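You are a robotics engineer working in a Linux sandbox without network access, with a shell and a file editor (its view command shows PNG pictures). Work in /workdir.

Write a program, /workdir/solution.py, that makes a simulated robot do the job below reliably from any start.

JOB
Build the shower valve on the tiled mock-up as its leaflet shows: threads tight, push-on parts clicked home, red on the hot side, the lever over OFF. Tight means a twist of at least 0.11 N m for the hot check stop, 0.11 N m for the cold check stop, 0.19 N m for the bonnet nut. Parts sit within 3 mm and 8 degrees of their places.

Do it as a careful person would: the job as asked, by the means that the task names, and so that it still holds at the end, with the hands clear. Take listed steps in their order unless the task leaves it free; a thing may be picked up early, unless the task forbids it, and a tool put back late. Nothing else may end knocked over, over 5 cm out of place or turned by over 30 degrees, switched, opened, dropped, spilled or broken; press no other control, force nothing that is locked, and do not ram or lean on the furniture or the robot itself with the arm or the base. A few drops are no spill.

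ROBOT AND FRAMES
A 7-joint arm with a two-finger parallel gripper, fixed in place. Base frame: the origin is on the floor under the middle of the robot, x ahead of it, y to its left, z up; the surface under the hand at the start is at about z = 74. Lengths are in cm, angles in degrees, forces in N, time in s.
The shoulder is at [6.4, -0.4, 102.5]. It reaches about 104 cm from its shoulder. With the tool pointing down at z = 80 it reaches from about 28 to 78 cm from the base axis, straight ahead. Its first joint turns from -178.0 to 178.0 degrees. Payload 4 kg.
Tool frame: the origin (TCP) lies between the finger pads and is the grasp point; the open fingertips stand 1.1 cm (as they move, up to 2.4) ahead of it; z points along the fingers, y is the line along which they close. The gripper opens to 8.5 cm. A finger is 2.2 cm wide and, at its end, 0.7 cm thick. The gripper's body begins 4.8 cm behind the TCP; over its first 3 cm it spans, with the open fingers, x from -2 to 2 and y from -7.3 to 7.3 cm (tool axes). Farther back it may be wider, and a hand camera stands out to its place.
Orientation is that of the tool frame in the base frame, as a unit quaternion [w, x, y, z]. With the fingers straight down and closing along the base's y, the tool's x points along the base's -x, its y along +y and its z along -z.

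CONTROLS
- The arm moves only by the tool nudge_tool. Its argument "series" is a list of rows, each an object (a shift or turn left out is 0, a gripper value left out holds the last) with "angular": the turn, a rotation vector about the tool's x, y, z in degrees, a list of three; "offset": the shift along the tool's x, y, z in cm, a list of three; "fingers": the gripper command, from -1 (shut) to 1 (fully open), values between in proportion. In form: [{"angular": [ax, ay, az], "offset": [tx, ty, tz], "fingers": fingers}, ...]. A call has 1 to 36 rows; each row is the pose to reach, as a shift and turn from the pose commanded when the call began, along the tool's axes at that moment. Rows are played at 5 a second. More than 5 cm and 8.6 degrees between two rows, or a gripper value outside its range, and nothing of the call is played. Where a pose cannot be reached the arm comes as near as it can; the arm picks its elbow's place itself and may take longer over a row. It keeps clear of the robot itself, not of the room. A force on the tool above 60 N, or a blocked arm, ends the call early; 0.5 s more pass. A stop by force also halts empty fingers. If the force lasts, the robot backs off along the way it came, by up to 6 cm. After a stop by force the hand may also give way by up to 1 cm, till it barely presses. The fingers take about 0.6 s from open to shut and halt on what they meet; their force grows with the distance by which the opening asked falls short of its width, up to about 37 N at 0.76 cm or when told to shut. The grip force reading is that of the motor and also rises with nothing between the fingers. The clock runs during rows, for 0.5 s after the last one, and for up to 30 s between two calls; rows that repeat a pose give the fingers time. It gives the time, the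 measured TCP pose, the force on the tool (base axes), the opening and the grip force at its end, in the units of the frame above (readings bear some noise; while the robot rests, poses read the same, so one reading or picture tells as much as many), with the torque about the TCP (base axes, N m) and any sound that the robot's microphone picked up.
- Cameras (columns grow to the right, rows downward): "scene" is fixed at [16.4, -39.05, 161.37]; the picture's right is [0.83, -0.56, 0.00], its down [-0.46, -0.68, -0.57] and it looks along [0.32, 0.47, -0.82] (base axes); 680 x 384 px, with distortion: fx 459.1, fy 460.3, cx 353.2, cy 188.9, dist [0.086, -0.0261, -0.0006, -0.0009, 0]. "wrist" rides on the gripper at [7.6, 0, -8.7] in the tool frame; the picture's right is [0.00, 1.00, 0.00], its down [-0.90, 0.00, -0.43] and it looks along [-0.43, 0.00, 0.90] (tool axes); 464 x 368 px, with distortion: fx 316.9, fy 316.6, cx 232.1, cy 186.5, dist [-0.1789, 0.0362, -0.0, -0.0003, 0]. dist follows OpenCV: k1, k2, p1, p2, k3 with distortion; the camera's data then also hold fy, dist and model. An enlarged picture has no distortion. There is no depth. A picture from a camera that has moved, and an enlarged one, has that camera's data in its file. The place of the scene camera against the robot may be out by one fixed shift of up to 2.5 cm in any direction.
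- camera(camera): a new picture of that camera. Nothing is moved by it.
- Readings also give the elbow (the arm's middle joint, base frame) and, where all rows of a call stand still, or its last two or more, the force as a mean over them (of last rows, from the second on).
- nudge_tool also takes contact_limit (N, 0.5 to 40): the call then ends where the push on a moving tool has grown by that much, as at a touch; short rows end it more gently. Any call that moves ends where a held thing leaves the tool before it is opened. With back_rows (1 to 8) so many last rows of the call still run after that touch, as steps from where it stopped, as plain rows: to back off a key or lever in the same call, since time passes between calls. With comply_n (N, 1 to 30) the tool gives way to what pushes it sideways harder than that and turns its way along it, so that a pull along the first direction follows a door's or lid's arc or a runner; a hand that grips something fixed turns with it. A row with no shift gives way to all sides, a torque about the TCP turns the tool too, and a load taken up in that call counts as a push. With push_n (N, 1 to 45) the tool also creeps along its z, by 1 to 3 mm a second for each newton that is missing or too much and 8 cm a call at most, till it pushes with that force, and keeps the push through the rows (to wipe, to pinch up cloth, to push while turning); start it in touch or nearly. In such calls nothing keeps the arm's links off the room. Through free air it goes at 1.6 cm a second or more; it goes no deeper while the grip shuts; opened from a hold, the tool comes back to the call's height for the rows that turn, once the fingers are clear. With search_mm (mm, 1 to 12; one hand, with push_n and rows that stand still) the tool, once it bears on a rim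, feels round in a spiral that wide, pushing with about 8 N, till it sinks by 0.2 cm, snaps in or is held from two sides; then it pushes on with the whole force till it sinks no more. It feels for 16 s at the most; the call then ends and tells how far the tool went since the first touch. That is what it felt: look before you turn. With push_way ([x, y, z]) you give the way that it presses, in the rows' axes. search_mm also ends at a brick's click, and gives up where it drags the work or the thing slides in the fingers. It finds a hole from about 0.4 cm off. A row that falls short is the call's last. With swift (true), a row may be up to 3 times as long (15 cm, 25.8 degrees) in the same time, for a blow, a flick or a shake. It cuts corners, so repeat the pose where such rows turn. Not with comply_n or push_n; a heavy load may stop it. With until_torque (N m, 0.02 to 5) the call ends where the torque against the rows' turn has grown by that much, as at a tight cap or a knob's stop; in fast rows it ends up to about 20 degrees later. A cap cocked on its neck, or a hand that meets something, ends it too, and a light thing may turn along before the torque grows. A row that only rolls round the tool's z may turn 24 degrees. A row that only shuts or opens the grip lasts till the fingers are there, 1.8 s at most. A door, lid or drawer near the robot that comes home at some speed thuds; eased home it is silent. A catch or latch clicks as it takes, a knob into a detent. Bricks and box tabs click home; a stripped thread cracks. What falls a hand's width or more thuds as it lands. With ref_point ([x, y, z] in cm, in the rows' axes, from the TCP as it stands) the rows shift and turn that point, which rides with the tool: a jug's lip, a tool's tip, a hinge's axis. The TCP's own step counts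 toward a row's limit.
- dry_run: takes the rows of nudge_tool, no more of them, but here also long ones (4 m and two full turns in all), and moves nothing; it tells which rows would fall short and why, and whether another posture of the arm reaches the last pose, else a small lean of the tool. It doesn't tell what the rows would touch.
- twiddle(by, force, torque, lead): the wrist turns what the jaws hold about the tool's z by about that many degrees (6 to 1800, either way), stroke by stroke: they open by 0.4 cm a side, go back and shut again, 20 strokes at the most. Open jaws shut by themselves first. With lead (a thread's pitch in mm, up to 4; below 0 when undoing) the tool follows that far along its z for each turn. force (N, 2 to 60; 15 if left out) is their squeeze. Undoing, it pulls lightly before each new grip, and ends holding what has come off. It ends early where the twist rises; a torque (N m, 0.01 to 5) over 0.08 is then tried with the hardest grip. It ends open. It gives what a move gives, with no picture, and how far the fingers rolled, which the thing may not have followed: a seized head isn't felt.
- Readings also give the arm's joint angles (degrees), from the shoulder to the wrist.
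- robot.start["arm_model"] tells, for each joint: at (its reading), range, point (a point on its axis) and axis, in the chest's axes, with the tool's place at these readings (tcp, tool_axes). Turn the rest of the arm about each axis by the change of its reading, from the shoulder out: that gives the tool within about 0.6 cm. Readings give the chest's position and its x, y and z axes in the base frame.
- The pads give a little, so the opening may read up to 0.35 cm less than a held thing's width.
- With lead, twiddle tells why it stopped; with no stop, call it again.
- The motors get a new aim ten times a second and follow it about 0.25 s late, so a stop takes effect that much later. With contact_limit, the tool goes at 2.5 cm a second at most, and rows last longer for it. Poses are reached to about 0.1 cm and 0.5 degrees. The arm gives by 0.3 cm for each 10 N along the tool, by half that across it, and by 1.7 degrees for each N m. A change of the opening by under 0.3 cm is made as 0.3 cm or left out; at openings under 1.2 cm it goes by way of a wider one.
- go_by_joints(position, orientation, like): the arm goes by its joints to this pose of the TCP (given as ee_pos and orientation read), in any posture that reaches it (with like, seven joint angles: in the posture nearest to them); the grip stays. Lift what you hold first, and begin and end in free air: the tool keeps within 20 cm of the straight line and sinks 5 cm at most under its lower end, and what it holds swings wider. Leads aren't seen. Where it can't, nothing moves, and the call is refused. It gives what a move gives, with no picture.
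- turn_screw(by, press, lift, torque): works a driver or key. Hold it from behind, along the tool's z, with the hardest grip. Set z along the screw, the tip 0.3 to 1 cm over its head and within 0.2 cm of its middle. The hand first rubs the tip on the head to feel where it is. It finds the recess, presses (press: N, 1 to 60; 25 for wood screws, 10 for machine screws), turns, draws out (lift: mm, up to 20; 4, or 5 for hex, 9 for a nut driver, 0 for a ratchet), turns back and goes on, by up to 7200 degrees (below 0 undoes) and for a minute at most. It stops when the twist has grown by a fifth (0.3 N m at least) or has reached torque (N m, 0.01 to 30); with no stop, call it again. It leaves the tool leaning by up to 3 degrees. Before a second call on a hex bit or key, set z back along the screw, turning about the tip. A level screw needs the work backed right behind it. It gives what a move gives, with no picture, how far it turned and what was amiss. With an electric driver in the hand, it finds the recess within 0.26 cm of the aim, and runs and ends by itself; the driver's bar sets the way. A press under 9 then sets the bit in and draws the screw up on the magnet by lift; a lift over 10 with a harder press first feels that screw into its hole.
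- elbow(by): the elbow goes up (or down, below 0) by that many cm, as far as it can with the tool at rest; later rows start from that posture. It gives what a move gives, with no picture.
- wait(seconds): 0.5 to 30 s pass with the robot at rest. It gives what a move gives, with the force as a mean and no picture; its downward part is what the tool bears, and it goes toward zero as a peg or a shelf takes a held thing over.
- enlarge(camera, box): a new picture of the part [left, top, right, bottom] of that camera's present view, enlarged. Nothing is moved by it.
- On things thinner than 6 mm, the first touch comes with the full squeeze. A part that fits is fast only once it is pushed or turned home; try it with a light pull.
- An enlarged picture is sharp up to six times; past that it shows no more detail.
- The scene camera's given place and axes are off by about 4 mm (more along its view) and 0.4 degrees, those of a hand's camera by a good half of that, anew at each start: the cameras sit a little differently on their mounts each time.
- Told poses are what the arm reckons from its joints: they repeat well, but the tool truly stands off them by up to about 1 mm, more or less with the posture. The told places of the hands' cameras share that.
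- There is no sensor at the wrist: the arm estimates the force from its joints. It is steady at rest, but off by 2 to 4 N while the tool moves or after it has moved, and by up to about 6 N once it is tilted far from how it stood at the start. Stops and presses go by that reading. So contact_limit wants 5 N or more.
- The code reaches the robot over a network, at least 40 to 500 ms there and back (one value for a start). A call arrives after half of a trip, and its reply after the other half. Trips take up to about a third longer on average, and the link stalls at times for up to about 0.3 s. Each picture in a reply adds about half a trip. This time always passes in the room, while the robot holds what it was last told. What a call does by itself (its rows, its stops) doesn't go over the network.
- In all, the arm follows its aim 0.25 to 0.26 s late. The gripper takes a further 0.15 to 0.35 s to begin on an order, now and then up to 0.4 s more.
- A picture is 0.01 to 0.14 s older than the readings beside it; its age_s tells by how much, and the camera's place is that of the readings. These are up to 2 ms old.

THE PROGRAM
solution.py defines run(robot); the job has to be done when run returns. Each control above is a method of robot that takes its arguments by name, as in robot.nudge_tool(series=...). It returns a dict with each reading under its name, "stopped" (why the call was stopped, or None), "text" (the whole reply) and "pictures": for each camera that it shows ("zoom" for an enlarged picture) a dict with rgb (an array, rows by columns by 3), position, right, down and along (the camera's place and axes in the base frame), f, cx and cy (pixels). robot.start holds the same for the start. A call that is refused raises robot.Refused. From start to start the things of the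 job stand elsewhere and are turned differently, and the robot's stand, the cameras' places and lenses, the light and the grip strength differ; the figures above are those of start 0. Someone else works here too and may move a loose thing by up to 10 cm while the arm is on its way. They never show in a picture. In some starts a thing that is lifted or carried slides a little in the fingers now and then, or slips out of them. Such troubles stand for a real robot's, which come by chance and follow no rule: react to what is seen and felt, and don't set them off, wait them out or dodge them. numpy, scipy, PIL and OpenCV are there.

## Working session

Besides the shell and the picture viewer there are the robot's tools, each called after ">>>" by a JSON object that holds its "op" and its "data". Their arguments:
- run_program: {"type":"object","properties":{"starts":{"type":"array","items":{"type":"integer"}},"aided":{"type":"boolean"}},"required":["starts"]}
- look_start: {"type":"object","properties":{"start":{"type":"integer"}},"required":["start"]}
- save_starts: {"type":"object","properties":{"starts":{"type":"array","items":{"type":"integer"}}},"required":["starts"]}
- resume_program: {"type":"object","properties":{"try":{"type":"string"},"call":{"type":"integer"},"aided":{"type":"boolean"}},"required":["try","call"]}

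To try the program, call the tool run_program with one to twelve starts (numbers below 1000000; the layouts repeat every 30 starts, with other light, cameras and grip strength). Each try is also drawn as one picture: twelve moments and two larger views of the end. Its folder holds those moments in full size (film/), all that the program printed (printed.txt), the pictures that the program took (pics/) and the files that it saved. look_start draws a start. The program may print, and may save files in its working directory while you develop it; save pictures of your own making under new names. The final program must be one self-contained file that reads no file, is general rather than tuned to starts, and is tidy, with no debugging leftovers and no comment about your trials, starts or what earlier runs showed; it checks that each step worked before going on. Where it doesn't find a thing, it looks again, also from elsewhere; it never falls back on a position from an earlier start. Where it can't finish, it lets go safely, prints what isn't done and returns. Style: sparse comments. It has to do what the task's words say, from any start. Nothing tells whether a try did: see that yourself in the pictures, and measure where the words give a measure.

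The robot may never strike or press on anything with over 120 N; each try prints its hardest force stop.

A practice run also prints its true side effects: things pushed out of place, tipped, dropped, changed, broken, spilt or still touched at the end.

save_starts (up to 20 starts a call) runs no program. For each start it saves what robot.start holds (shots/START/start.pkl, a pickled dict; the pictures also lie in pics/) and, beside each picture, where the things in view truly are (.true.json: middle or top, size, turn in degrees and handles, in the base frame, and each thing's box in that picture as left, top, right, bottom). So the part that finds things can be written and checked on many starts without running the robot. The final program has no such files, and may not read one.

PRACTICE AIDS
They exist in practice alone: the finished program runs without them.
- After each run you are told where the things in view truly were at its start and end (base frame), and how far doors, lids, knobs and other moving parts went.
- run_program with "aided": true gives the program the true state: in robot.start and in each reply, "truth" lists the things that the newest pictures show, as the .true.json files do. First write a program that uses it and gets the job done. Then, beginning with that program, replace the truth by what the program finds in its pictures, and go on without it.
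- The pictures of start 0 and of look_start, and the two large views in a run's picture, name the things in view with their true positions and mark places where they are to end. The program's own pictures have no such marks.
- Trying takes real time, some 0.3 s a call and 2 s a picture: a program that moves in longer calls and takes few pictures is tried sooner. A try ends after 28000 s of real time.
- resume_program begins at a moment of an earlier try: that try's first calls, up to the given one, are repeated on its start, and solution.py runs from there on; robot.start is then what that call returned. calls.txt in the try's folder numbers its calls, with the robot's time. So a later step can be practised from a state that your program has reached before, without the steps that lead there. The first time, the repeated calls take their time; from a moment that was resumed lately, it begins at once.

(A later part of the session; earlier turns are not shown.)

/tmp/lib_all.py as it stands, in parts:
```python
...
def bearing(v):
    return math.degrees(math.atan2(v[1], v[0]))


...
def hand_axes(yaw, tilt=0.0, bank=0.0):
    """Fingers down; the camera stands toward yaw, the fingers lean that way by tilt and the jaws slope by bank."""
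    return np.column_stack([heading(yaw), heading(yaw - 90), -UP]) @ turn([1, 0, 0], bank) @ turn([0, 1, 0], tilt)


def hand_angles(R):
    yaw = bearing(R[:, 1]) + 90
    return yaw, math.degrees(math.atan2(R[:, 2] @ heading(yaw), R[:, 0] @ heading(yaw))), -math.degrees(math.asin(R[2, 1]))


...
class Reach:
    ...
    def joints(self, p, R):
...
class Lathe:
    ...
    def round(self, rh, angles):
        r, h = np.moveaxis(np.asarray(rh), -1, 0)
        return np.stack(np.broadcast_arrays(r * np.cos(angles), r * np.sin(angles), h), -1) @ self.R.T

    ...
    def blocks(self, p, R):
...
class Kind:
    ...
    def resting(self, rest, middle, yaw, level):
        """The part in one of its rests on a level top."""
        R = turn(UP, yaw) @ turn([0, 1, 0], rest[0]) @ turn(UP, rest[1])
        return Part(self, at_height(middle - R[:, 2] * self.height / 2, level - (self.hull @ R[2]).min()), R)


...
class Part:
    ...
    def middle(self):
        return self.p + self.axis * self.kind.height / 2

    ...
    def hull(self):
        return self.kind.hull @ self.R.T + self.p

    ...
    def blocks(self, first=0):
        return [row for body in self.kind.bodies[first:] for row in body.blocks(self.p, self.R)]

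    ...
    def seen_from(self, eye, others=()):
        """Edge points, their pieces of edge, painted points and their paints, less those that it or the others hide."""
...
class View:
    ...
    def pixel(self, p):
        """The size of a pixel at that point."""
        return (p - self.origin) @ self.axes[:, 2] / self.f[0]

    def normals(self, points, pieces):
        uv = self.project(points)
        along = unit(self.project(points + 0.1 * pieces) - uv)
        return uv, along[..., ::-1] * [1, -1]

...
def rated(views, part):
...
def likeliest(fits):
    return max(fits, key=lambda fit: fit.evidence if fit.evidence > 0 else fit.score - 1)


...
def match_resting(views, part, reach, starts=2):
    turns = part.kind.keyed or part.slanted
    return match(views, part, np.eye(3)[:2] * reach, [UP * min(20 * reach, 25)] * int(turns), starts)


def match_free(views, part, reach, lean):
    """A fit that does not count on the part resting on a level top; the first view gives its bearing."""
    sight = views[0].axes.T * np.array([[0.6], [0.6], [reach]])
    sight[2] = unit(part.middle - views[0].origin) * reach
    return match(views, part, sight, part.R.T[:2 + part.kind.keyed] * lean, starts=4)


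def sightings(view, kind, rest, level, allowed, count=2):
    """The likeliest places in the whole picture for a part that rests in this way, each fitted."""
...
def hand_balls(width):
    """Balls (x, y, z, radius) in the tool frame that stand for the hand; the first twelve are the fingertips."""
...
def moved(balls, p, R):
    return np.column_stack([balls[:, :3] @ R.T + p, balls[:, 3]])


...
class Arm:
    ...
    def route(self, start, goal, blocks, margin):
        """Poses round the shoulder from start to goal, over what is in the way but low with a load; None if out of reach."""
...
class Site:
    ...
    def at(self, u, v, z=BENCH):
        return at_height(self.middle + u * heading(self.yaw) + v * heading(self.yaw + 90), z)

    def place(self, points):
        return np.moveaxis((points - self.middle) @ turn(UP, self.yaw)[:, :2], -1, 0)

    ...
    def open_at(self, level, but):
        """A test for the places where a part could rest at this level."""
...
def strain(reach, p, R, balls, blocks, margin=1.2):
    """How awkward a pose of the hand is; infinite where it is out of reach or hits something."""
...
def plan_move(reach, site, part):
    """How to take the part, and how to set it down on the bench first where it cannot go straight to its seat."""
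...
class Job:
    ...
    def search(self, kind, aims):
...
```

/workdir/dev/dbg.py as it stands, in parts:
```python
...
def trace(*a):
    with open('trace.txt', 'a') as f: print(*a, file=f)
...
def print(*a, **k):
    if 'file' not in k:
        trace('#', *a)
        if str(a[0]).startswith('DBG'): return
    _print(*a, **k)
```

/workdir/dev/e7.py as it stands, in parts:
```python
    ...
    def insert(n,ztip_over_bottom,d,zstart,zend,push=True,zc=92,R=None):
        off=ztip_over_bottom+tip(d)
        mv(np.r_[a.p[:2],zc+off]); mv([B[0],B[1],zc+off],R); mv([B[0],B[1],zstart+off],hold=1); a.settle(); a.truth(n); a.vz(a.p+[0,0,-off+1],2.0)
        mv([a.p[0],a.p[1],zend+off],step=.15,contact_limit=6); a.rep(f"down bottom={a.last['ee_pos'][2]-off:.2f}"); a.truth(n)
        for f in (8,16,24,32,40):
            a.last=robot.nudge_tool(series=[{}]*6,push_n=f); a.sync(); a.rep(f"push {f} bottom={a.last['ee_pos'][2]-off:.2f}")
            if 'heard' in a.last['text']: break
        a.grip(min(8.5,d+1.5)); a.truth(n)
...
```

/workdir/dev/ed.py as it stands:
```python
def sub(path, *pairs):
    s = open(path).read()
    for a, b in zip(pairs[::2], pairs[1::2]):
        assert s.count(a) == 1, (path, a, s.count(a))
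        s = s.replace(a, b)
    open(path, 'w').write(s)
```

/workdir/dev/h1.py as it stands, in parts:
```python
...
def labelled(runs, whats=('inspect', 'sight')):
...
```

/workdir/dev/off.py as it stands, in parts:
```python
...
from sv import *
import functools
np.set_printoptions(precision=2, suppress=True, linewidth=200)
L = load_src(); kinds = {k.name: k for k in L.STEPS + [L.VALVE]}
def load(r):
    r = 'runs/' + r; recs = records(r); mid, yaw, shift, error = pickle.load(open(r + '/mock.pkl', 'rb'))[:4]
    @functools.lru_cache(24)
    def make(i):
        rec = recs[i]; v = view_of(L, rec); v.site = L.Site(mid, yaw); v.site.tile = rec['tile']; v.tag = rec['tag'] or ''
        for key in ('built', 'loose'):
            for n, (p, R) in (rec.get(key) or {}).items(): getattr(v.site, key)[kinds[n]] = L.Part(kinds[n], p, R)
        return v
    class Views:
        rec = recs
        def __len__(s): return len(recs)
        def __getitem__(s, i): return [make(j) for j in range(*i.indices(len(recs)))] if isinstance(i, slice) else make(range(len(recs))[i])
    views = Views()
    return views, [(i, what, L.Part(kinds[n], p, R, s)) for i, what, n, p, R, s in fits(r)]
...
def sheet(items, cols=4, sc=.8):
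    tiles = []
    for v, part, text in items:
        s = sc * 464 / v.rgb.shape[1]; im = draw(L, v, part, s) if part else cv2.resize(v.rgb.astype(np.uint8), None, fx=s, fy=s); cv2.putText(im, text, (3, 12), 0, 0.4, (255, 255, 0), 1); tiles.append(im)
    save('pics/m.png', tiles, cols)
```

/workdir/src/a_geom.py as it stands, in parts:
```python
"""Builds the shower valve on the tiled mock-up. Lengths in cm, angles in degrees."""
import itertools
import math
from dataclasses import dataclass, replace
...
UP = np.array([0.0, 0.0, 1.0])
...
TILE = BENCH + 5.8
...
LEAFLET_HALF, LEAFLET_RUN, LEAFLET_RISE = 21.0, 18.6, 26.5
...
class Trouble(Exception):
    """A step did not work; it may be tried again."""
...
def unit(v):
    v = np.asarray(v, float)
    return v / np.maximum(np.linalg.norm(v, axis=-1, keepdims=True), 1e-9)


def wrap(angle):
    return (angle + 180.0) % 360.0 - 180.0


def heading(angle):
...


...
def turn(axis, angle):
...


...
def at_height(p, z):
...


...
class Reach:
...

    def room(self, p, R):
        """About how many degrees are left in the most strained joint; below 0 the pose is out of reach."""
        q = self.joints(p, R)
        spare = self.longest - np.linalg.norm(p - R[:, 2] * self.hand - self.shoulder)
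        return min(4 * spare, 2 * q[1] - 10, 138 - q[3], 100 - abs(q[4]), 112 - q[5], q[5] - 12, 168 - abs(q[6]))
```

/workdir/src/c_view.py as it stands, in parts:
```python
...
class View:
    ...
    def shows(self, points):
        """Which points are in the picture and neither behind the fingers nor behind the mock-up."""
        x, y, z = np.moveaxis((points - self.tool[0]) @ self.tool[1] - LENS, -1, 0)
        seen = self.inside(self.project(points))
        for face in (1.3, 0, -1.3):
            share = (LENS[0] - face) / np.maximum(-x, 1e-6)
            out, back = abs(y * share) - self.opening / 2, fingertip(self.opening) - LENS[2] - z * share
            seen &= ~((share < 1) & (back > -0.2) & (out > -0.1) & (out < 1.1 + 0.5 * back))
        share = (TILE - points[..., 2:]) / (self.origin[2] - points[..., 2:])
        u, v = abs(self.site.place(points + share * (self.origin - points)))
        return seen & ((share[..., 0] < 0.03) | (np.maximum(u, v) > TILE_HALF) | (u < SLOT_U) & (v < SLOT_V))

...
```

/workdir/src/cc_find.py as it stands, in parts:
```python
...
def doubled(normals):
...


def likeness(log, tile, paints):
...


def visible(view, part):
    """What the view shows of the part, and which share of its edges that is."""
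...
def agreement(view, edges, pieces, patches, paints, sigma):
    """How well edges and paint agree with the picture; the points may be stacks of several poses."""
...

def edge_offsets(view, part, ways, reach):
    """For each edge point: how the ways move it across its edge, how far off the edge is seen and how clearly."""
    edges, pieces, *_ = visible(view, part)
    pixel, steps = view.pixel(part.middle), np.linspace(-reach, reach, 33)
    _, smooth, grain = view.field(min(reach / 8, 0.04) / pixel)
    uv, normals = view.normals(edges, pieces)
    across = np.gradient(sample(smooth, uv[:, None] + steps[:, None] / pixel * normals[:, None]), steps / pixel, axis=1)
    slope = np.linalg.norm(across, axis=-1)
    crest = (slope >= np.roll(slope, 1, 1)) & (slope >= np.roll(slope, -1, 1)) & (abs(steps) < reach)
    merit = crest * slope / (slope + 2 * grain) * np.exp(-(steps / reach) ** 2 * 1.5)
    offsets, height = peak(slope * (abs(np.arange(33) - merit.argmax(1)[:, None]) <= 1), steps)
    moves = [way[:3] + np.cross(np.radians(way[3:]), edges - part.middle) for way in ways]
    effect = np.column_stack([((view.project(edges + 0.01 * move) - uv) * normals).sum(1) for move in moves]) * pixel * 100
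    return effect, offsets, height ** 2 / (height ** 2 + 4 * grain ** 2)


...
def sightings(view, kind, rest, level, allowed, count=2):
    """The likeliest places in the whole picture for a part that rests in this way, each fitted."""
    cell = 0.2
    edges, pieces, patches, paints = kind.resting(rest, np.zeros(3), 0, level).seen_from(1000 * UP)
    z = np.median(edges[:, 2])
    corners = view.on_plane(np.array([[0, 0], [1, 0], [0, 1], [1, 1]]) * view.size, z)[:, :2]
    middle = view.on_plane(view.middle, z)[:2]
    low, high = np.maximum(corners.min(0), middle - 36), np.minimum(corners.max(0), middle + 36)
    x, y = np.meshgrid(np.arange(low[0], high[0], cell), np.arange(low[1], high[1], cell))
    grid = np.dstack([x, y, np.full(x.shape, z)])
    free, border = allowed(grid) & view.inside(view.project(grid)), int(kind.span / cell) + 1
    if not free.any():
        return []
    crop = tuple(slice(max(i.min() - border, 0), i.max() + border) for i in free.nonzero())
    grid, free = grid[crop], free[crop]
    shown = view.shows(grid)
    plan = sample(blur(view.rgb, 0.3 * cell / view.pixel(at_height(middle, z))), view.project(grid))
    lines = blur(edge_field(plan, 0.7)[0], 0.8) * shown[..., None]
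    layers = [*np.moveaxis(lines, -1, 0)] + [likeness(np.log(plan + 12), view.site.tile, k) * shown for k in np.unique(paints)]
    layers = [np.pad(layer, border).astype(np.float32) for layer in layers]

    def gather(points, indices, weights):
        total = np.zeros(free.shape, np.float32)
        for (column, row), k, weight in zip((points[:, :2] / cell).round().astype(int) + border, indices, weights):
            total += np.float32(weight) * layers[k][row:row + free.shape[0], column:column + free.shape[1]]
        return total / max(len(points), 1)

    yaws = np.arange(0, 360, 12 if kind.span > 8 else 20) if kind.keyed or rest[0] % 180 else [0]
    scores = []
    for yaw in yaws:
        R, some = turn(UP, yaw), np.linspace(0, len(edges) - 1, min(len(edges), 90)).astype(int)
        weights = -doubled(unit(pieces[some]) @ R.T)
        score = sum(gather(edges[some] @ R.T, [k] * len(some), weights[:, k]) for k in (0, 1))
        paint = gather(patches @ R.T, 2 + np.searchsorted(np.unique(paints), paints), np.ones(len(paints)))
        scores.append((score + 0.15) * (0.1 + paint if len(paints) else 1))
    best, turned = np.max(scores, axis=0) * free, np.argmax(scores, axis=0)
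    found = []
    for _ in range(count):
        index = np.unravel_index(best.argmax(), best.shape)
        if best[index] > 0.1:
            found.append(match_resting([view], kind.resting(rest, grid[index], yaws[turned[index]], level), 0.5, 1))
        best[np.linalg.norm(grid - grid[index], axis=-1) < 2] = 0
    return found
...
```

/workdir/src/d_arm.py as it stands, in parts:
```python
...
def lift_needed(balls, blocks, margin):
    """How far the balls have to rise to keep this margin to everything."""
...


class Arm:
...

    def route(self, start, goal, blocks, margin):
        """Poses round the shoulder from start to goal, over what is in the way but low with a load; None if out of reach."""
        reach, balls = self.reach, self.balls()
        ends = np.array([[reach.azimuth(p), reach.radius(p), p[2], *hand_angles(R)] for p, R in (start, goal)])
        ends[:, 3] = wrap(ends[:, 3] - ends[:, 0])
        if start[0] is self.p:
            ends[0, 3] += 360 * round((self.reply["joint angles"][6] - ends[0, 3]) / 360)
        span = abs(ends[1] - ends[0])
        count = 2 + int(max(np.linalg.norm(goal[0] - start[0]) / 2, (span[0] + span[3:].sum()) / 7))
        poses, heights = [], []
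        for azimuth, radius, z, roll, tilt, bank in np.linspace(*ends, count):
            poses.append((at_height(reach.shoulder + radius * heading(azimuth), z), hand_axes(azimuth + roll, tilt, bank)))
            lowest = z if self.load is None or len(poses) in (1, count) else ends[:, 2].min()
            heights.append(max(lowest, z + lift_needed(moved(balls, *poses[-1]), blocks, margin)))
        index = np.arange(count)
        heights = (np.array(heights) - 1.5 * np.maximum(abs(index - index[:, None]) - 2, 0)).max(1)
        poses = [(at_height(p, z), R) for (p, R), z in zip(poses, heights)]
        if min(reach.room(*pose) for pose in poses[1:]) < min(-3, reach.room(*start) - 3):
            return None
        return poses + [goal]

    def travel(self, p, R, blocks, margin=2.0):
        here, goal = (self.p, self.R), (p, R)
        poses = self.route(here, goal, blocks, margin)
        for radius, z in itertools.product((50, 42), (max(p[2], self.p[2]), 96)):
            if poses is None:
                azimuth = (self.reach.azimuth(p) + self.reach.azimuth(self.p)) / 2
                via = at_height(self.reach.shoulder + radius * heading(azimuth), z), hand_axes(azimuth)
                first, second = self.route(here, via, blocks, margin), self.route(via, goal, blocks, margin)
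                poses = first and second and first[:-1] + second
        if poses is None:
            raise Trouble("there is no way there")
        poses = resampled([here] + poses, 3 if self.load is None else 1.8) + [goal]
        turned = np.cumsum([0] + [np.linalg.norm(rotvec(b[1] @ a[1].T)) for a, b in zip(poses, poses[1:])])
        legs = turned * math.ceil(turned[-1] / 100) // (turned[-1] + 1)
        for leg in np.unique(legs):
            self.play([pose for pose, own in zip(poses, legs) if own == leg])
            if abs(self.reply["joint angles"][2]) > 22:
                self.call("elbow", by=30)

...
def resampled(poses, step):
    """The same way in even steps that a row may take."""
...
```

```bash
cd /workdir && cat > dev/r1.py <<'EOF'
from off import *
def offline_arm(s, p, R, width=8.5):
    start = pickle.load(open(f'shots/{s}/start.pkl', 'rb'))
    class Rb: pass
    rb = Rb(); rb.start = start; arm = L.Arm(rb)
    arm.p, arm.R = np.array(p), R; arm.reply = dict(start, gripper_width=width); arm.reply['joint angles'] = arm.reach.joints(arm.p, arm.R).tolist()
    return arm
if __name__ == '__main__':
    views, F = load('022_start10'); i = 38; site = views[i].site; part = [f for f in F if f[0] == i][-1][2]; site.loose[part.kind] = part
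    arm = offline_arm(10, [45.85, -5.34, 83.84], L.hand_axes(260, -24.1, .3))
    grasp, rest = L.plan_move(arm.reach, site, part)
    tips = L.moved(L.hand_balls(grasp.opening), grasp.p, grasp.R)[:12, 2].min()
    back = grasp.away * (part.hull[:, 2].max() + 1.2 - tips) / grasp.away[2]
    goal = grasp.p + back, grasp.R
    print(goal[0], np.round(L.hand_angles(goal[1])), rest, arm.reach.joints(*goal), arm.reach.room(*goal), site.middle)
    room = arm.reach.room
    def spy(p, R):
        r = room(p, R); print(p, np.round(L.hand_angles(R)), arm.reach.joints(p, R).round(), round(r, 1)); return r
    arm.reach.room = spy
    arm.route((arm.p, arm.R), goal, site.blocks(), 1.0)
EOF
python3 dev/r1.py
```

```text
[44.54 -1.87 81.64] [-78.  40.  22.] (90, 0) [ 31.49  39.64   0.   134.54  89.    44.55 156.13] 3.4558759475843033 [60.01 -2.05 79.8 ]
[45.78 -5.12 83.84] [261. -20.   2.] [-23.  32.   0. 113. -30.  43. -53.] 25.4
[45.7  -4.89 83.84] [263. -16.   3.] [-20.  30.   0. 114. -26.  40. -56.] 23.7
[45.63 -4.67 83.7 ] [264. -12.   4.] [-17.  28.   0. 116. -22.  35. -61.] 21.8
[45.55 -4.45 83.56] [266.  -8.   6.] [-13.  27.   0. 118. -17.  31. -66.] 19.4
[45.47 -4.23 83.43] [267.  -4.   7.] [-10.  26.   0. 120. -11.  28. -74.] 15.6
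[45.4  -4.01 83.29] [268.  -0.   8.] [ -6.  26.   0. 122.  -2.  24. -84.] 12.1
[45.32 -3.79 83.15] [270.   4.  10.] [ -3.  25.   0. 124.  10.  21. -97.] 9.2
[45.23 -3.57 83.01] [-89.   8.  11.] [   1.   25.    0.  126.   24.   20. -113.] 7.5
[45.15 -3.36 82.88] [-87.  12.  13.] [   5.   26.    0.  127.   41.   19. -131.] 7.4
[45.07 -3.14 82.74] [-86.  16.  14.] [   9.   26.    0.  129.   56.   21. -149.] 8.8
[44.98 -2.93 82.6 ] [-85.  20.  15.] [  13.   27.    0.  131.   68.   24. -163.] 4.6
[44.9  -2.71 82.46] [-83.  24.  17.] [  17.   29.    0.  132.   76.   27. -175.] -7.1
[44.81 -2.5  82.33] [-82.  28.  18.] [ 21.  31.   0. 133.  82.  31. 176.] -7.6
[44.72 -2.29 82.19] [-80.  32.  19.] [ 24.  33.   0. 134.  85.  36. 168.] -0.2
[44.63 -2.08 82.05] [-79.  36.  21.] [ 28.  36.   0. 134.  88.  40. 162.] 3.7
[44.54 -1.87 81.91] [-78.  40.  22.] [ 31.  39.   0. 135.  88.  45. 157.] 3.5
[45.85 -5.34 83.84] [260. -24.   0.] [-25.  33.   0. 111. -33.  47. -50.] 27.1
```

```bash
cd /workdir && python3 - <<'EOF'
import sys; sys.path.insert(0,'dev')
from ed import sub
sub('src/a_geom.py', '''    def room(self, p, R):
''', '''    def pose(self, q):
        out, side = heading(q[0]), heading(q[0] + 90)
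        upper, fore = turn(side, q[1]) @ UP, turn(side, q[1] + q[3]) @ UP
        hinge = turn(-fore, q[4]) @ side
        z = turn(hinge, q[5]) @ fore
        y = turn(-z, q[6]) @ -hinge
        return self.shoulder + self.upper * upper + self.fore * fore + self.hand * z, np.column_stack([np.cross(y, z), y, z])

    def room(self, p, R):
''', "out, side = heading(q[0]), heading(q[0] + 90)\n        upper, fore", "side = heading(q[0] + 90)\n        upper, fore")
s = open('src/d_arm.py').read()
a, b = s.index('    def route(self'), s.index('        poses = resampled([here]')
s = s[:a] + '''    def ways(self, goal):
        """Ways from here to the goal, the plainest first: round the shoulder, by the joints, drawn in between the ends."""
        reach, here, wrist = self.reach, (self.p, self.R), self.reply["joint angles"][6]
        ends = np.array([[reach.azimuth(p), reach.radius(p), p[2], *hand_angles(R)] for p, R in (here, goal)])
        ends[:, 3] = wrap(ends[:, 3] - ends[:, 0])
        ends[0, 3] += 360 * round((wrist - ends[0, 3]) / 360)
        span = abs(ends[1] - ends[0])
        steps = np.linspace(*ends, 2 + int(max(np.linalg.norm(goal[0] - here[0]) / 2, (span[0] + span[3:].sum()) / 7)))
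        if self.load is not None:
            steps[1:-1, 2] = ends[:, 2].min()
        yield [(at_height(reach.shoulder + radius * heading(azimuth), z), hand_axes(azimuth + roll, tilt, bank))
               for azimuth, radius, z, roll, tilt, bank in steps]
        first, last = reach.joints(*here), reach.joints(*goal)
        first[6] += 360 * round((wrist - first[6]) / 360)
        drawn_in = [[np.array([q[0], lift, 0, elbow, 0, 180 - lift - elbow, np.clip(q[6], -120, 120)]) for q in (first, last)]
                    for lift, elbow in ((40, 90), (25, 100), (20, 85), (40, 60), (10, 85))]
        for between in [[]] + drawn_in:
            postures = [q for a, b in itertools.pairwise([first, *between, last])
                        for q in np.linspace(a, b, 2 + int(abs(b - a) @ (0.6, 0.6, 0, 0.5, 0.15, 0.2, 0.15)))[1:]]
            yield [here] + [reach.pose(q) for q in postures]

    def raised(self, poses, blocks, margin):
        """The way lifted over what stands in it; None if that is out of reach."""
        balls, index = self.balls(), np.arange(len(poses))
        heights = np.array([p[2] + max(lift_needed(moved(balls, p, R), blocks, margin), 0) for p, R in poses])
        heights = (heights - 1.5 * np.maximum(abs(index - index[:, None]) - 2, 0)).max(1)
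        poses = [(at_height(p, z), R) for (p, R), z in zip(poses, heights)]
        return poses if min(self.reach.room(*pose) for pose in poses) > min(self.reach.room(self.p, self.R), 0) - 3 else None

    def travel(self, p, R, blocks, margin=2.0):
        here, goal = (self.p, self.R), (p, R)
        poses = next(filter(None, (self.raised(way, blocks, gap) for gap in (margin, 0.5) for way in self.ways(goal))), None)
        if poses is None:
            raise Trouble("there is no way there")
        poses.append(goal)
''' + s[b:]
open('src/d_arm.py','w').write(s)
EOF
cat > dev/r2.py <<'EOF'
from r1 import *
import time, collections
rng = np.random.default_rng(0); stats = collections.Counter()
for run in sys.argv[1:]:
    views, F = load(run); site = views[len(views) // 3].site; s = int(run.split('start')[1]); site.leaflet = (site.at(19, 0), site.yaw)
    arm = offline_arm(s, [50, 0, 100], L.hand_axes(0)); reach = arm.reach; blocks = site.blocks(); balls = L.hand_balls(8.5)
    for _ in range(20):
        q = np.array([rng.uniform(-60, 60), rng.uniform(10, 70), 0, rng.uniform(20, 130), rng.uniform(-90, 90), rng.uniform(15, 110), rng.uniform(-160, 160)])
        assert abs(reach.joints(*reach.pose(q)) - q).max() < 1e-3
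    def pose():
        while True:
            p = site.at(rng.uniform(-35, 32), rng.uniform(-48, 40), rng.uniform(78, 92)); R = L.hand_axes(rng.uniform(0, 360), rng.uniform(-48, 74), rng.choice([0, 0, 0, 15, -15, 28, -28]))
            if L.strain(reach, p, R, balls, blocks) < 6 and reach.room(p + 2 * L.UP, R) > 0: return p, R
    for _ in range(150):
        a, b = pose(), pose(); arm.p, arm.R = a; arm.reply['joint angles'] = reach.joints(*a).tolist()
        k = next((i for i, x in enumerate(arm.raised(w, blocks, g) for g in (2, .5) for w in arm.ways(b)) if x), None)
        stats[k] += 1
        if k is None: print(run, a[0], np.round(L.hand_angles(a[1])), site.place(a[0]), reach.joints(*a).round(), '->', b[0], np.round(L.hand_angles(b[1])), site.place(b[0]), reach.joints(*b).round())
print(sorted(stats.items(), key=str))
EOF
time python3 dev/r2.py 022_start10 022_start11 022_start12 022_start13
```

```text
[(0, 476), (1, 123), (2, 1)]
real	0m8.988s
user	0m9.014s
sys	0m0.152s
```

```bash
cd /workdir && python3 - <<'EOF'
import pickle, numpy as np
np.set_printoptions(precision=2, suppress=True, linewidth=200)
rows = pickle.load(open('/tmp/a.pkl', 'rb')) + pickle.load(open('/tmp/b.pkl', 'rb'))
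for kind in ('index cap','lever','handle spline'):
    print(kind)
    T=[r for r in rows if r[2]=='inspect' and r[3]==kind and r[4]<2.5]; F=[r for r in rows if r[2]=='inspect' and r[3]==kind and r[4]>=2.5]
    for r in sorted(T,key=lambda r:r[6][:,0].mean())[:7]: print(' T',r[0],r[1],round(r[4],1),r[5],r[6][:,0],r[6][:,1],r[6][:,2],r[6][:,4])
    for r in sorted(F,key=lambda r:-r[6][:,0].mean())[:9]: print(' F',r[0],r[1],round(r[4],1),r[5],r[6][:,0],r[6][:,1],r[6][:,2],r[6][:,4])
EOF
```

```text
index cap
 T 021_start4 115 0.6 True [0.3  0.39] [0.3  0.39] [0.17 0.19] [0.93 1.  ]
 T 021_start4 106 0.6 True [0.31 0.39] [0.32 0.4 ] [0.19 0.22] [0.89 1.  ]
 T 021_start4 100 0.6 True [0.53 0.19] [0.54 0.19] [0.49 0.14] [1.   0.77]
 T 021_start4 103 0.6 True [0.35 0.39] [0.35 0.39] [0.21 0.15] [1. 1.]
 T 021_start4 109 0.6 True [0.34 0.4 ] [0.35 0.4 ] [0.24 0.25] [0.99 1.  ]
 T 021_start4 112 0.6 True [0.33 0.42] [0.34 0.42] [0.21 0.24] [0.98 1.  ]
 T 021_start5 92 0.0 False [0.36 0.79] [0.3 0.8] [-0.05  0.64] [0.82 1.  ]
 F 022_start13 157 22.0 False [0.49 0.48] [0.51 0.48] [0.38 0.37] [1. 1.]
 F 022_start13 153 22.1 True [0.45 0.47] [0.52 0.5 ] [0.28 0.18] [1. 1.]
 F 022_start13 151 22.0 True [0.42 0.47] [0.46 0.48] [0.25 0.3 ] [1. 1.]
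 F 021_start5 74 15.2 False [0.7  0.16] [0.32 0.16] [-0.25  0.09] [1.   0.97]
 F 022_start13 161 21.9 False [0.47 0.39] [0.5  0.37] [0.31 0.16] [1. 1.]
 F 022_start13 145 21.6 True [0.45 0.37] [0.45 0.38] [0.28 0.18] [1.  0.8]
 F 022_start13 165 21.7 False [0.42 0.41] [0.45 0.42] [0.23 0.2 ] [1. 1.]
 F 022_start13 155 22.2 False [0.38 0.4 ] [0.51 0.46] [0.16 0.18] [1. 1.]
 F 022_start13 147 21.8 False [0.46 0.31] [0.47 0.3 ] [0.34 0.21] [1.   0.65]
lever
 T 022_start11 317 1.7 True [0.35 0.33] [0.33 0.31] [0.11 0.13] [1. 1.]
 T 021_start4 87 0.1 True [0.47 0.34] [0.46 0.33] [0.28 0.23] [1. 1.]
 T 021_start3 55 0.0 False [0.5  0.31] [0.49 0.29] [0.37 0.17] [1. 1.]
 T 021_start4 74 0.1 False [0.46 0.41] [0.43 0.41] [0.27 0.21] [1. 1.]
 T 022_start14 129 0.1 False [0.51 0.37] [0.51 0.38] [0.39 0.31] [1. 1.]
 T 022_start12 128 0.2 True [0.48 0.41] [0.48 0.41] [0.16 0.32] [1. 1.]
 T 021_start4 83 0.2 False [0.41 0.49] [0.32 0.46] [0.04 0.23] [1. 1.]
 F 022_start11 417 12.5 True [0.54 0.54] [0.36 0.34] [0.07 0.02] [0.99 1.  ]
 F 022_start11 407 11.8 True [0.51 0.54] [0.37 0.4 ] [-0.05  0.01] [1. 1.]
 F 022_start11 413 12.8 True [0.53 0.47] [0.37 0.32] [0.05 0.02] [1. 1.]
 F 022_start11 415 13.0 True [0.4  0.54] [0.33 0.38] [0.01 0.07] [1. 1.]
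 F 022_start11 410 12.3 True [0.47 0.45] [0.27 0.2 ] [-0.13 -0.26] [0.98 1.  ]
 F 022_start11 275 48.4 True [0.44 0.41] [0.39 0.35] [-0.13  0.02] [1. 1.]
 F 022_start11 291 43.1 True [0.39 0.42] [0.4 0.4] [0.23 0.21] [1. 1.]
 F 022_start11 278 47.5 True [0.2  0.58] [0.14 0.23] [-0.13 -0.29] [1. 1.]
 F 022_start11 195 33.7 True [0.62 0.14] [0.39 0.14] [-0.07 -0.09] [1. 1.]
handle spline
 T 021_start3 48 0.0 False [0.38 0.37] [0.36 0.35] [0.23 0.24] [0.85 0.77]
 T 022_start14 125 0.1 False [0.61 0.53] [0.6  0.47] [0.5  0.18] [1. 1.]
 T 021_start4 62 0.0 False [0.72 0.59] [0.76 0.58] [0.63 0.55] [1.   0.77]
 T 021_start7 16 0.0 False [0.69 0.64] [0.67 0.63] [0.51 0.49] [1. 1.]
 T 022_start12 116 0.0 False [0.62 0.74] [0.59 0.73] [0.35 0.67] [1. 1.]
 T 022_start14 117 0.1 False [0.69 0.67] [0.69 0.67] [0.45 0.54] [1. 1.]
 T 022_start15 120 0.0 False [0.63 0.77] [0.6  0.75] [0.23 0.6 ] [1. 1.]
```

```bash
cd /workdir && python3 - <<'EOF'
import sys; sys.path.insert(0,'dev')
from ed import sub
sub('src/cc_find.py', '''def edge_offsets(view, part, ways, reach):
''', '''def soundness(views, part):
    """The score, held down by the direction whose edges agree worst, where a fit to some other thing's edge fails."""
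    directions, worst = doubled(np.array([heading(angle) for angle in range(0, 180, 15)])), []
    for view in views:
        edges, pieces, patches, paints, _ = visible(view, part)
        weights = np.maximum(directions @ doubled(view.normals(edges, pieces)[1]).T, 0) ** 2
        worst.append(agreement(view, edges, 5 * weights[..., None] * pieces, patches, paints, 0.025 / view.pixel(part.middle)).min())
    return (part.score + np.mean(worst)) / 2


def edge_offsets(view, part, ways, reach):
''')
EOF
cat > dev/h3.py <<'EOF'
from h1 import *
rows = []
for r, i, what, part, vs, d in labelled(sys.argv[1:], ('inspect',)):
    rows.append((part.kind.name, d, L.soundness(vs, part), part.score, r, i))
for kind in sorted({r[0] for r in rows}):
    T = sorted(r[2] for r in rows if r[0] == kind and r[1] < .5); F = sorted(r[2] for r in rows if r[0] == kind and r[1] > 2.5 and r[3] > .33)
    print(kind, len(T), np.array(T[:8]), len(F), np.array(F[-8:]))
EOF
time python3 dev/h3.py $(cd runs; ls -d 021* 022*)
```

```text
bonnet nut 22 [0.53 0.7  0.71 0.71 0.74 0.76 0.77 0.77] 0 []
chrome sleeve 20 [0.57 0.6  0.64 0.64 0.65 0.68 0.68 0.7 ] 0 []
cold check stop 22 [0.49 0.65 0.67 0.68 0.7  0.7  0.74 0.75] 0 []
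handle spline 22 [0.3  0.46 0.54 0.55 0.57 0.58 0.59 0.6 ] 0 []
hot check stop 20 [0.61 0.63 0.64 0.68 0.72 0.73 0.74 0.74] 1 [0.41]
index cap 15 [0.42 0.61 0.65 0.66 0.69 0.69 0.7  0.72] 13 [0.3  0.31 0.32 0.33 0.33 0.35 0.36 0.43]
lever 27 [0.29 0.33 0.34 0.34 0.34 0.35 0.36 0.36] 19 [0.23 0.23 0.25 0.25 0.26 0.26 0.29 0.31]
mixer cartridge 33 [0.55 0.55 0.6  0.63 0.68 0.69 0.69 0.7 ] 0 []
scald limit ring 19 [0.59 0.72 0.75 0.77 0.78 0.79 0.8  0.81] 1 [0.79]
trim plate 18 [0.45 0.46 0.48 0.54 0.54 0.55 0.56 0.6 ] 0 []
real	0m12.194s
user	0m10.901s
sys	0m1.434s
```

```bash
cd /workdir && grep "^[#*]" runs/022_start11/trace.txt | grep -n "lever" | grep -E "at \[(8[7-9]|9[0-3])" | cut -c1-230 | head -20; grep -n "forced drop lever" runs/022_start11/trace.txt
```

```text
891:# DBG forced drop lever 5 of 20 [81.4 18.7 90.8]
```

```bash
cd /workdir && sed -n '891,1700p' runs/022_start11/trace.txt | grep -E "^[#*]|view" | grep -v "zoom" | cut -c1-170 | grep -E "search|at \[ ?(8[5-9]|9[0-5])" | head -50
```

```text
  view 174 search lever
  view 185 search lever
  view 198 search lever
* sight lever 0.34/6.3 at [ 89.28 -29.43  76.08] tip 90 yaw 158 | true ([90.0, 22.8, 75.5], 176.0, 90)
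* sight lever 0.27/3.1 at [86.2 20.4 75.8] tip 0 yaw 5 | true ([90.0, 22.8, 75.5], 176.0, 90)
* sight lever 0.27/2.0 at [86.83 21.75 75.8 ] tip 180 yaw 13 | true ([90.0, 22.8, 75.5], 176.0, 90)
  view 207 search lever
  view 216 search lever
  view 221 search lever
  view 232 search lever
  view 241 search lever
* sight lever 0.28/3.4 at [86.18 23.16 76.08] tip 90 yaw -94 | true ([90.0, 22.8, 75.5], 176.0, 90)
* sight lever 0.28/2.1 at [85.1 12.7 82.4] tip 180 yaw -21 | true ([90.0, 22.8, 75.5], 176.0, 90)
  view 246 search lever
  view 255 search lever
  view 256 search lever
  view 263 search lever
* sight lever 0.45/9.0 at [ 94.93 -30.12  76.08] tip 90 yaw -16 | true ([90.0, 22.8, 75.5], 176.0, 90)
  view 281 search lever
  view 294 search lever
  view 305 search lever
* sight lever 0.30/4.7 at [86.24 20.36 75.8 ] tip 0 yaw 5 | true ([90.0, 22.8, 75.5], 176.0, 90)
* first lever 0.28/3.7 at [86.53 23.15 75.8 ] tip 0 yaw -2 others [(3,0.28,-1,0),(1,0.25,0,180),(-1,0.21,0,0),(-1,0.21,0,-180)] | true ([90.0, 22.8, 75.5], 176.0, 90)
* inspect lever 0.34/13.3 at [86.89 23.48 74.89] tip 17 yaw 2 others [(8,0.29,1,0),(6,0.29,-1,0),(-2,0.2,0,-180)] | true ([90.0, 22.8, 75.5], 176.0, 90)
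  view 318 search lever
  view 325 search lever
  view 336 search lever
  view 347 search lever
  view 358 search lever
  view 367 search lever
  view 375 search lever
  view 384 search lever
* sight lever 0.44/8.8 at [ 94.93 -30.07  76.08] tip 90 yaw -16 | true ([90.0, 22.8, 75.5], 176.0, 90)
  view 397 search lever
```

```bash
cd /workdir && python3 dev/sv.py 3 1.0 022_start11:174,198,241,305,316,317+
```

```text
(no output)
```

View /workdir/pics/m.png

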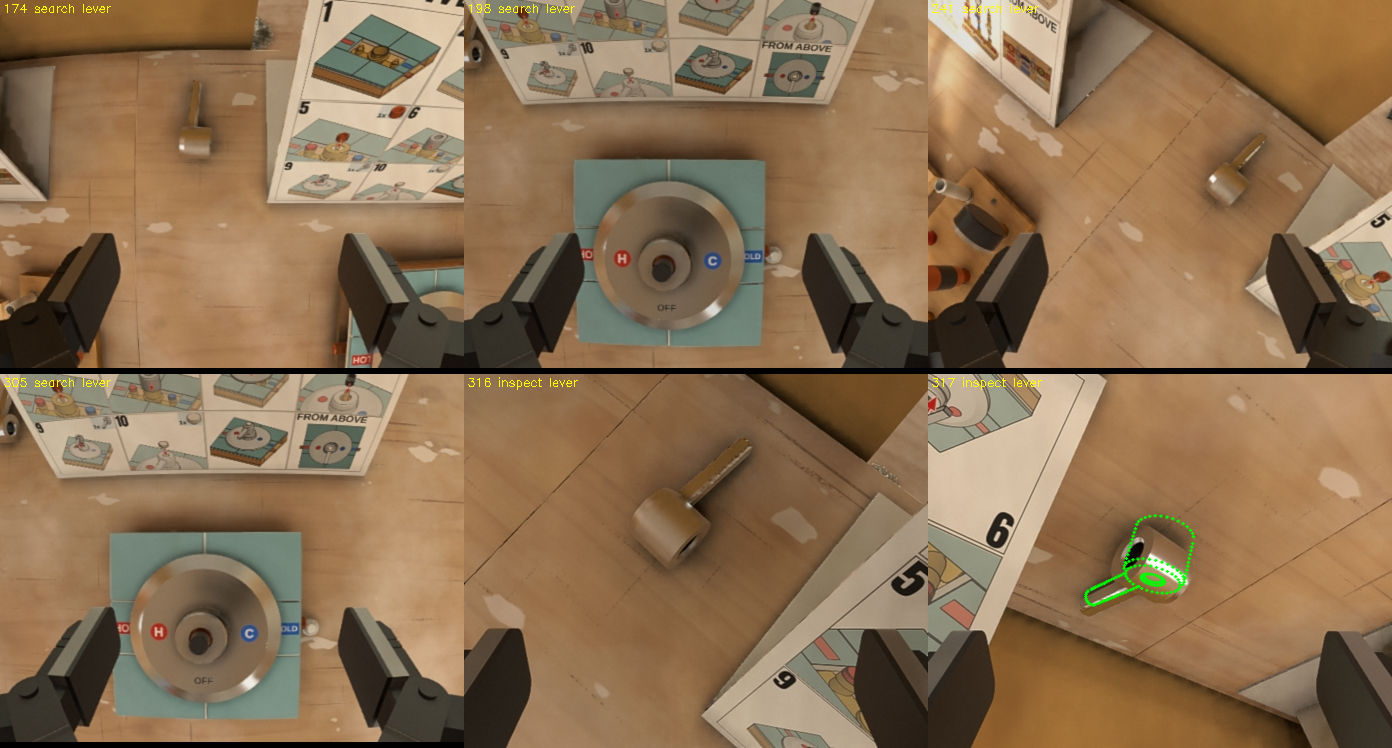

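```bash
cd /workdir && cat > dev/h4.py <<'EOF'
from off import *
views, F = load('022_start11'); K = L.LEVER
vs = views[316:318]; items = []
fits = [L.match_resting(vs, K.resting(rest, np.array([86.8, 23, 76]), yaw, 74), 1.0, 1) for rest in K.rests[2:] for yaw in range(0, 360, 30)]
best = L.likeliest(fits); print(best.score, best.middle, best.R, L.soundness(vs, best))
free = L.match_free(vs, best, 2, 20); print(free.score, free.middle, free.R, free.hull[:, 2].min(), L.soundness(vs, free))
for v in vs: items += [(v, best, 'best'), (v, free, 'free')]
for i in (174, 241, 316):
    v = views[i]; print(i, L.rated([v], best).score, L.match_resting([v], best, .5, 1).score, v.site.open_at(74, K)(np.broadcast_to(best.middle, (3, 3, 3)))[0, 0])
    for rest in K.rests:
        print('  ', rest, [(round(p.score, 2), p.middle.round(1).tolist(), round(L.bearing(p.R[:, 0]))) for p in L.sightings(v, K, rest, 74, v.site.open_at(74, K), 3)])
sheet(items, 4, .8)
EOF
python3 dev/h4.py
```

```text
0.48628543540044983 [86.89 23.04 76.08] [[ 0.98 -0.17  0.05]
 [-0.05  0.01  1.  ]
 [-0.17 -0.98  0.  ]] 0.3933988397827529
0.5225472850873063 [86.92 23.02 76.  ] [[ 0.97 -0.24  0.08]
 [-0.09  0.01  1.  ]
 [-0.24 -0.97 -0.01]] 73.34125179953699 0.40900823449146095
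174 0.3062835477082314 0.3157252046018693 True
   (0, 0) [(0.3, [94.0, -4.0, 75.8], -51), (0.32, [95.5, 12.4, 75.8], 83), (0.28, [93.7, 7.8, 75.8], -99)]
   (180, 0) [(0.31, [95.0, -5.7, 75.8], -50), (0.21, [93.6, 6.2, 75.8], -91), (0.19, [92.5, 16.3, 75.8], -155)]
   (90, 80) [(0.4, [95.6, 12.4, 76.1], -180), (0.22, [100.1, 11.9, 76.1], 175), (0.31, [94.4, 7.0, 76.1], -88)]
   (90, -80) [(0.25, [93.9, -5.2, 76.1], 84), (0.32, [99.8, 11.5, 76.1], 170), (0.26, [94.2, 7.2, 76.1], -106)]
241 0.3249754674256895 0.36927203486951626 True
   (0, 0) [(0.26, [94.2, 6.7, 75.8], 64), (0.19, [98.4, 9.2, 75.8], 178), (0.21, [85.6, 22.4, 75.8], -1)]
   (180, 0) [(0.21, [95.1, 5.8, 75.8], 61), (0.14, [100.1, 8.1, 75.8], -172), (0.21, [86.9, 23.9, 75.8], -6)]
   (90, 80) [(0.26, [96.9, 40.5, 76.1], 83), (0.26, [85.8, 23.1, 76.1], -94), (0.52, [96.6, 5.7, 76.1], 159)]
   (90, -80) [(0.23, [99.6, 8.4, 76.1], 162), (0.25, [96.7, 18.3, 76.1], -80), (0.45, [92.2, 7.5, 76.1], -24)]
316 0.45454222705557085 0.46408625641436196 True
   (0, 0) [(0.16, [96.1, 13.6, 75.8], -180), (0.28, [86.5, 23.2, 75.8], -2), (0.18, [98.8, 14.0, 75.8], 102)]
   (180, 0) [(0.18, [94.4, 9.1, 75.8], 166), (0.28, [86.6, 22.3, 75.8], 2), (0.22, [97.5, 13.4, 75.8], -180)]
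   (90, 80) [(0.39, [95.1, 10.0, 76.1], 172), (0.21, [96.8, 17.6, 76.1], 82), (0.42, [92.5, 12.6, 76.1], -178)]
   (90, -80) [(0.34, [95.2, 12.2, 76.1], 173), (0.43, [93.5, 12.3, 76.1], 172), (0.21, [99.5, 13.9, 76.1], 92)]
```

View /workdir/pics/m.png

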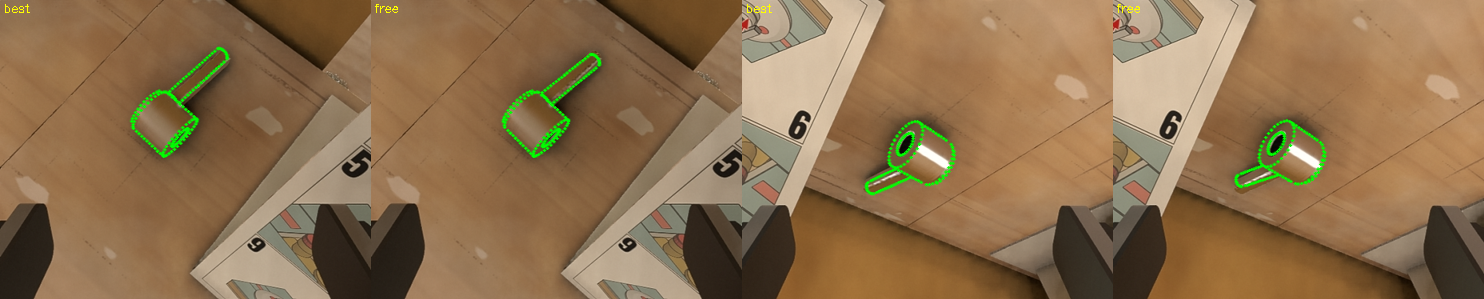

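```bash
cd /workdir && cp -r src /tmp/src_before_sight && python3 - <<'EOF'
import sys; sys.path.insert(0,'dev')
from ed import sub
sub('src/cc_find.py', '''    edges, pieces, patches, paints = kind.resting(rest, np.zeros(3), 0, level).seen_from(1000 * UP)
    z = np.median(edges[:, 2])
''', '''    edges, _, _, paints = kind.resting(rest, np.zeros(3), 0, level).seen_from(1000 * UP)
    z = np.median(edges[:, 2])
''', '''    layers = [*np.moveaxis(lines, -1, 0)] + [likeness(np.log(plan + 12), view.site.tile, k) * shown for k in np.unique(paints)]
    layers = [np.pad(layer, border).astype(np.float32) for layer in layers]
''', '''    slant = (view.origin - at_height(middle, z)) / (view.origin[2] - z)

    @functools.cache
    def layer(k):
        values = lines[..., k] if k < 2 else likeness(np.log(plan + 12), view.site.tile, k - 2) * shown
        return np.pad(values, border).astype(np.float32)
''', '''        for (column, row), k, weight in zip((points[:, :2] / cell).round().astype(int) + border, indices, weights):
            total += np.float32(weight) * layers[k][row:row + free.shape[0], column:column + free.shape[1]]
''', '''        cells = ((points - (points[:, 2:] - z) * slant) / cell).round().astype(int).clip(-border, border) + border
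        for (column, row, _), k, weight in zip(cells, indices, weights):
            total += np.float32(weight) * layer(k)[row:row + free.shape[0], column:column + free.shape[1]]
''', '''        R, some = turn(UP, yaw), np.linspace(0, len(edges) - 1, min(len(edges), 90)).astype(int)
        weights = -doubled(unit(pieces[some]) @ R.T)
        score = sum(gather(edges[some] @ R.T, [k] * len(some), weights[:, k]) for k in (0, 1))
        paint = gather(patches @ R.T, 2 + np.searchsorted(np.unique(paints), paints), np.ones(len(paints)))
''', '''        edges, pieces, patches, paints = kind.resting(rest, np.zeros(3), yaw, level).seen_from(1000 * slant)
        some = np.linspace(0, len(edges) - 1, min(len(edges), 90)).astype(int)
        weights = -doubled(unit(pieces - pieces[:, 2:] * slant)[some])
        score = sum(gather(edges[some], [k] * len(some), weights[:, k]) for k in (0, 1))
        paint = gather(patches, 2 + paints, np.ones(len(paints)))
''', "    edges, _, _, paints = kind.resting(rest, np.zeros(3), 0, level).seen_from(1000 * UP)\n    z = np.median(edges[:, 2])\n", "    z = np.median(kind.resting(rest, np.zeros(3), 0, level).seen_from(1000 * UP)[0][:, 2])\n")
sub('src/a_geom.py', 'import itertools\n', 'import functools\nimport itertools\n')
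sub('src/c_view.py', '''neither behind the fingers nor behind the mock-up."""''', '''not behind the fingers, the leaflet or the mock-up."""''',
'''        share = (TILE - points[..., 2:]) / (self.origin[2] - points[..., 2:])
''', '''        if self.site.leaflet:
            foot, yaw = self.site.leaflet
            sheet = turn(UP, yaw) @ turn([0, 1, 0], -math.degrees(math.atan2(LEAFLET_RISE, LEAFLET_RUN)))
            eye, local = (self.origin - foot) @ sheet, (points - foot) @ sheet
            up, v, _ = np.moveaxis(eye + (local - eye) * eye[2] / np.maximum(eye[2] - local[..., 2:], 0.01), -1, 0)
            seen &= (local[..., 2] > -0.5) | (abs(v) > LEAFLET_HALF) | (up < 0) | (up > math.hypot(LEAFLET_RUN, LEAFLET_RISE))
        share = (TILE - points[..., 2:]) / (self.origin[2] - points[..., 2:])
''')
sub('dev/off.py', "v.tag = rec['tag'] or ''\n", "v.tag = rec['tag'] or ''; v.site.leaflet = leaflet if i > 14 else None\n", "    @functools.lru_cache(24)\n", """    import re
    m = re.search(r'DBG leaflet \\S+ \\[ *(\\S+) +(\\S+) +\\S+ *\\] (\\S+)', open(r + '/trace.txt').read()); leaflet = None
    if m: ly = float(m[3]) + 90; leaflet = (np.array([float(m[1]), float(m[2]), 74]) - L.heading(ly) * 9.65, ly)
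    @functools.lru_cache(24)
""")
EOF
time python3 dev/h4.py; cat dev/g3.py
```

```text
0.48628543540044983 [86.89 23.04 76.08] [[ 0.98 -0.17  0.05]
 [-0.05  0.01  1.  ]
 [-0.17 -0.98  0.  ]] 0.3933988397827529
0.5225472850873063 [86.92 23.02 76.  ] [[ 0.97 -0.24  0.08]
 [-0.09  0.01  1.  ]
 [-0.24 -0.97 -0.01]] 73.34125179953699 0.40900823449146095
174 0.3062835477082314 0.3157252046018693 True
   (0, 0) [(0.26, [85.9, 23.2, 75.8], -11), (0.14, [98.9, 11.8, 75.8], 155), (0.2, [89.1, 22.4, 75.8], -70)]
   (180, 0) [(0.2, [92.4, 16.3, 75.8], -155), (0.23, [86.0, 22.3, 75.8], 0), (0.2, [89.5, 22.4, 75.8], -82)]
   (90, 80) [(0.45, [77.6, 6.0, 76.1], 89), (0.22, [100.1, 11.9, 76.1], 175), (0.3, [85.9, 23.3, 76.1], -97)]
   (90, -80) [(0.48, [77.6, 6.6, 76.1], -89), (0.24, [97.4, 18.1, 76.1], -85), (0.49, [77.5, -5.4, 76.1], -89)]
241 0.3249754674256895 0.36927203486951626 True
   (0, 0) [(0.34, [86.2, 23.0, 75.8], -7), (0.18, [91.4, 16.8, 75.8], 53), (0.13, [70.5, 33.2, 75.8], 65)]
   (180, 0) [(0.22, [85.4, 23.2, 75.8], -98), (0.12, [83.8, 17.2, 75.8], 67), (0.18, [86.4, 24.1, 75.8], -7)]
   (90, 80) [(0.15, [90.6, 16.5, 76.1], -3), (0.27, [86.6, 23.1, 76.1], -98), (0.21, [93.5, 16.6, 76.1], -2)]
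   (90, -80) [(0.14, [99.4, 10.0, 76.1], 90), (0.14, [95.0, 16.4, 76.1], -178), (0.15, [70.4, 33.0, 76.1], 57)]
316 0.45454222705557085 0.46408625641436196 True
   (0, 0) [(0.26, [86.4, 23.2, 75.8], -2), (0.14, [91.7, 16.2, 75.8], 54), (0.12, [92.7, 23.0, 75.8], -96)]
   (180, 0) [(0.11, [79.0, 15.0, 75.8], -11), (0.27, [86.9, 23.1, 75.8], -5), (0.15, [84.9, 23.2, 75.8], -87)]
   (90, 80) [(0.35, [82.3, 15.2, 76.1], -8), (0.26, [84.6, 15.1, 76.1], -10), (0.29, [93.7, 16.0, 76.1], 2)]
   (90, -80) [(0.33, [87.7, 16.0, 76.1], -179), (0.36, [93.6, 16.0, 76.1], -179), (0.34, [90.8, 16.0, 76.1], -179)]
from off import *
import time
def survey_views(r):
    r = 'runs/' + r; recs = records(r); mid, yaw, shift, error = pickle.load(open(r + '/mock.pkl', 'rb'))[:4]; site = L.Site(mid, yaw); views = []; truth = {}
    for rec in recs:
        rec['shift'], rec['error'] = shift, error
        if rec['tag'] in ('survey', 'calib'):
            v = view_of(L, rec); v.site = site; v.tag = rec['tag']; views.append(v)
            for t in rec['truth'] or []:
                if t['name'] in NAMES: truth[getattr(L, NAMES[t['name']])] = true_part(L, t)
    spots = np.array([site.at(u, v, L.TILE) for u in (-6, 6) for v in (-6, -3, 3, 6)])
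    site.tile = np.median([L.sample(v.log, v.project(spots)) for v in views[3:6] if v.tag == 'calib'] or [L.sample(views[0].log, views[0].project(spots))], axis=(0, 1))
    return site, [v for v in views if v.tag == 'survey'], truth
if __name__ == '__main__':
  for r in sys.argv[1:]:
    site, views, truth = survey_views(r)
    site.leaflet = L.find_leaflet(views, site.middle, site.yaw); out = []
    for k in (L.PLATE, L.SPLINE, L.SLEEVE, L.LEVER):
        site.loose = {kk: p for kk, p in truth.items() if kk is not k}
        found = [p for v in views for p in L.sightings(v, k, k.rests[0], 74., site.open_at(74., k))]
        d = [np.linalg.norm(p.middle - truth[k].middle) for p in found]
        at = max(L.match_resting([v], truth[k], .3).score for v in views)
        out.append(f"{k.name[-6:]} T {max([p.score for p, x in zip(found, d) if x < 1] + [0]):.2f} ({at:.2f}) F {max([p.score for p, x in zip(found, d) if x > 1] + [0]):.2f}")
    print(r, len(views), *out, sep=' | ')
real	0m15.441s
user	0m15.215s
sys	0m0.488s
```

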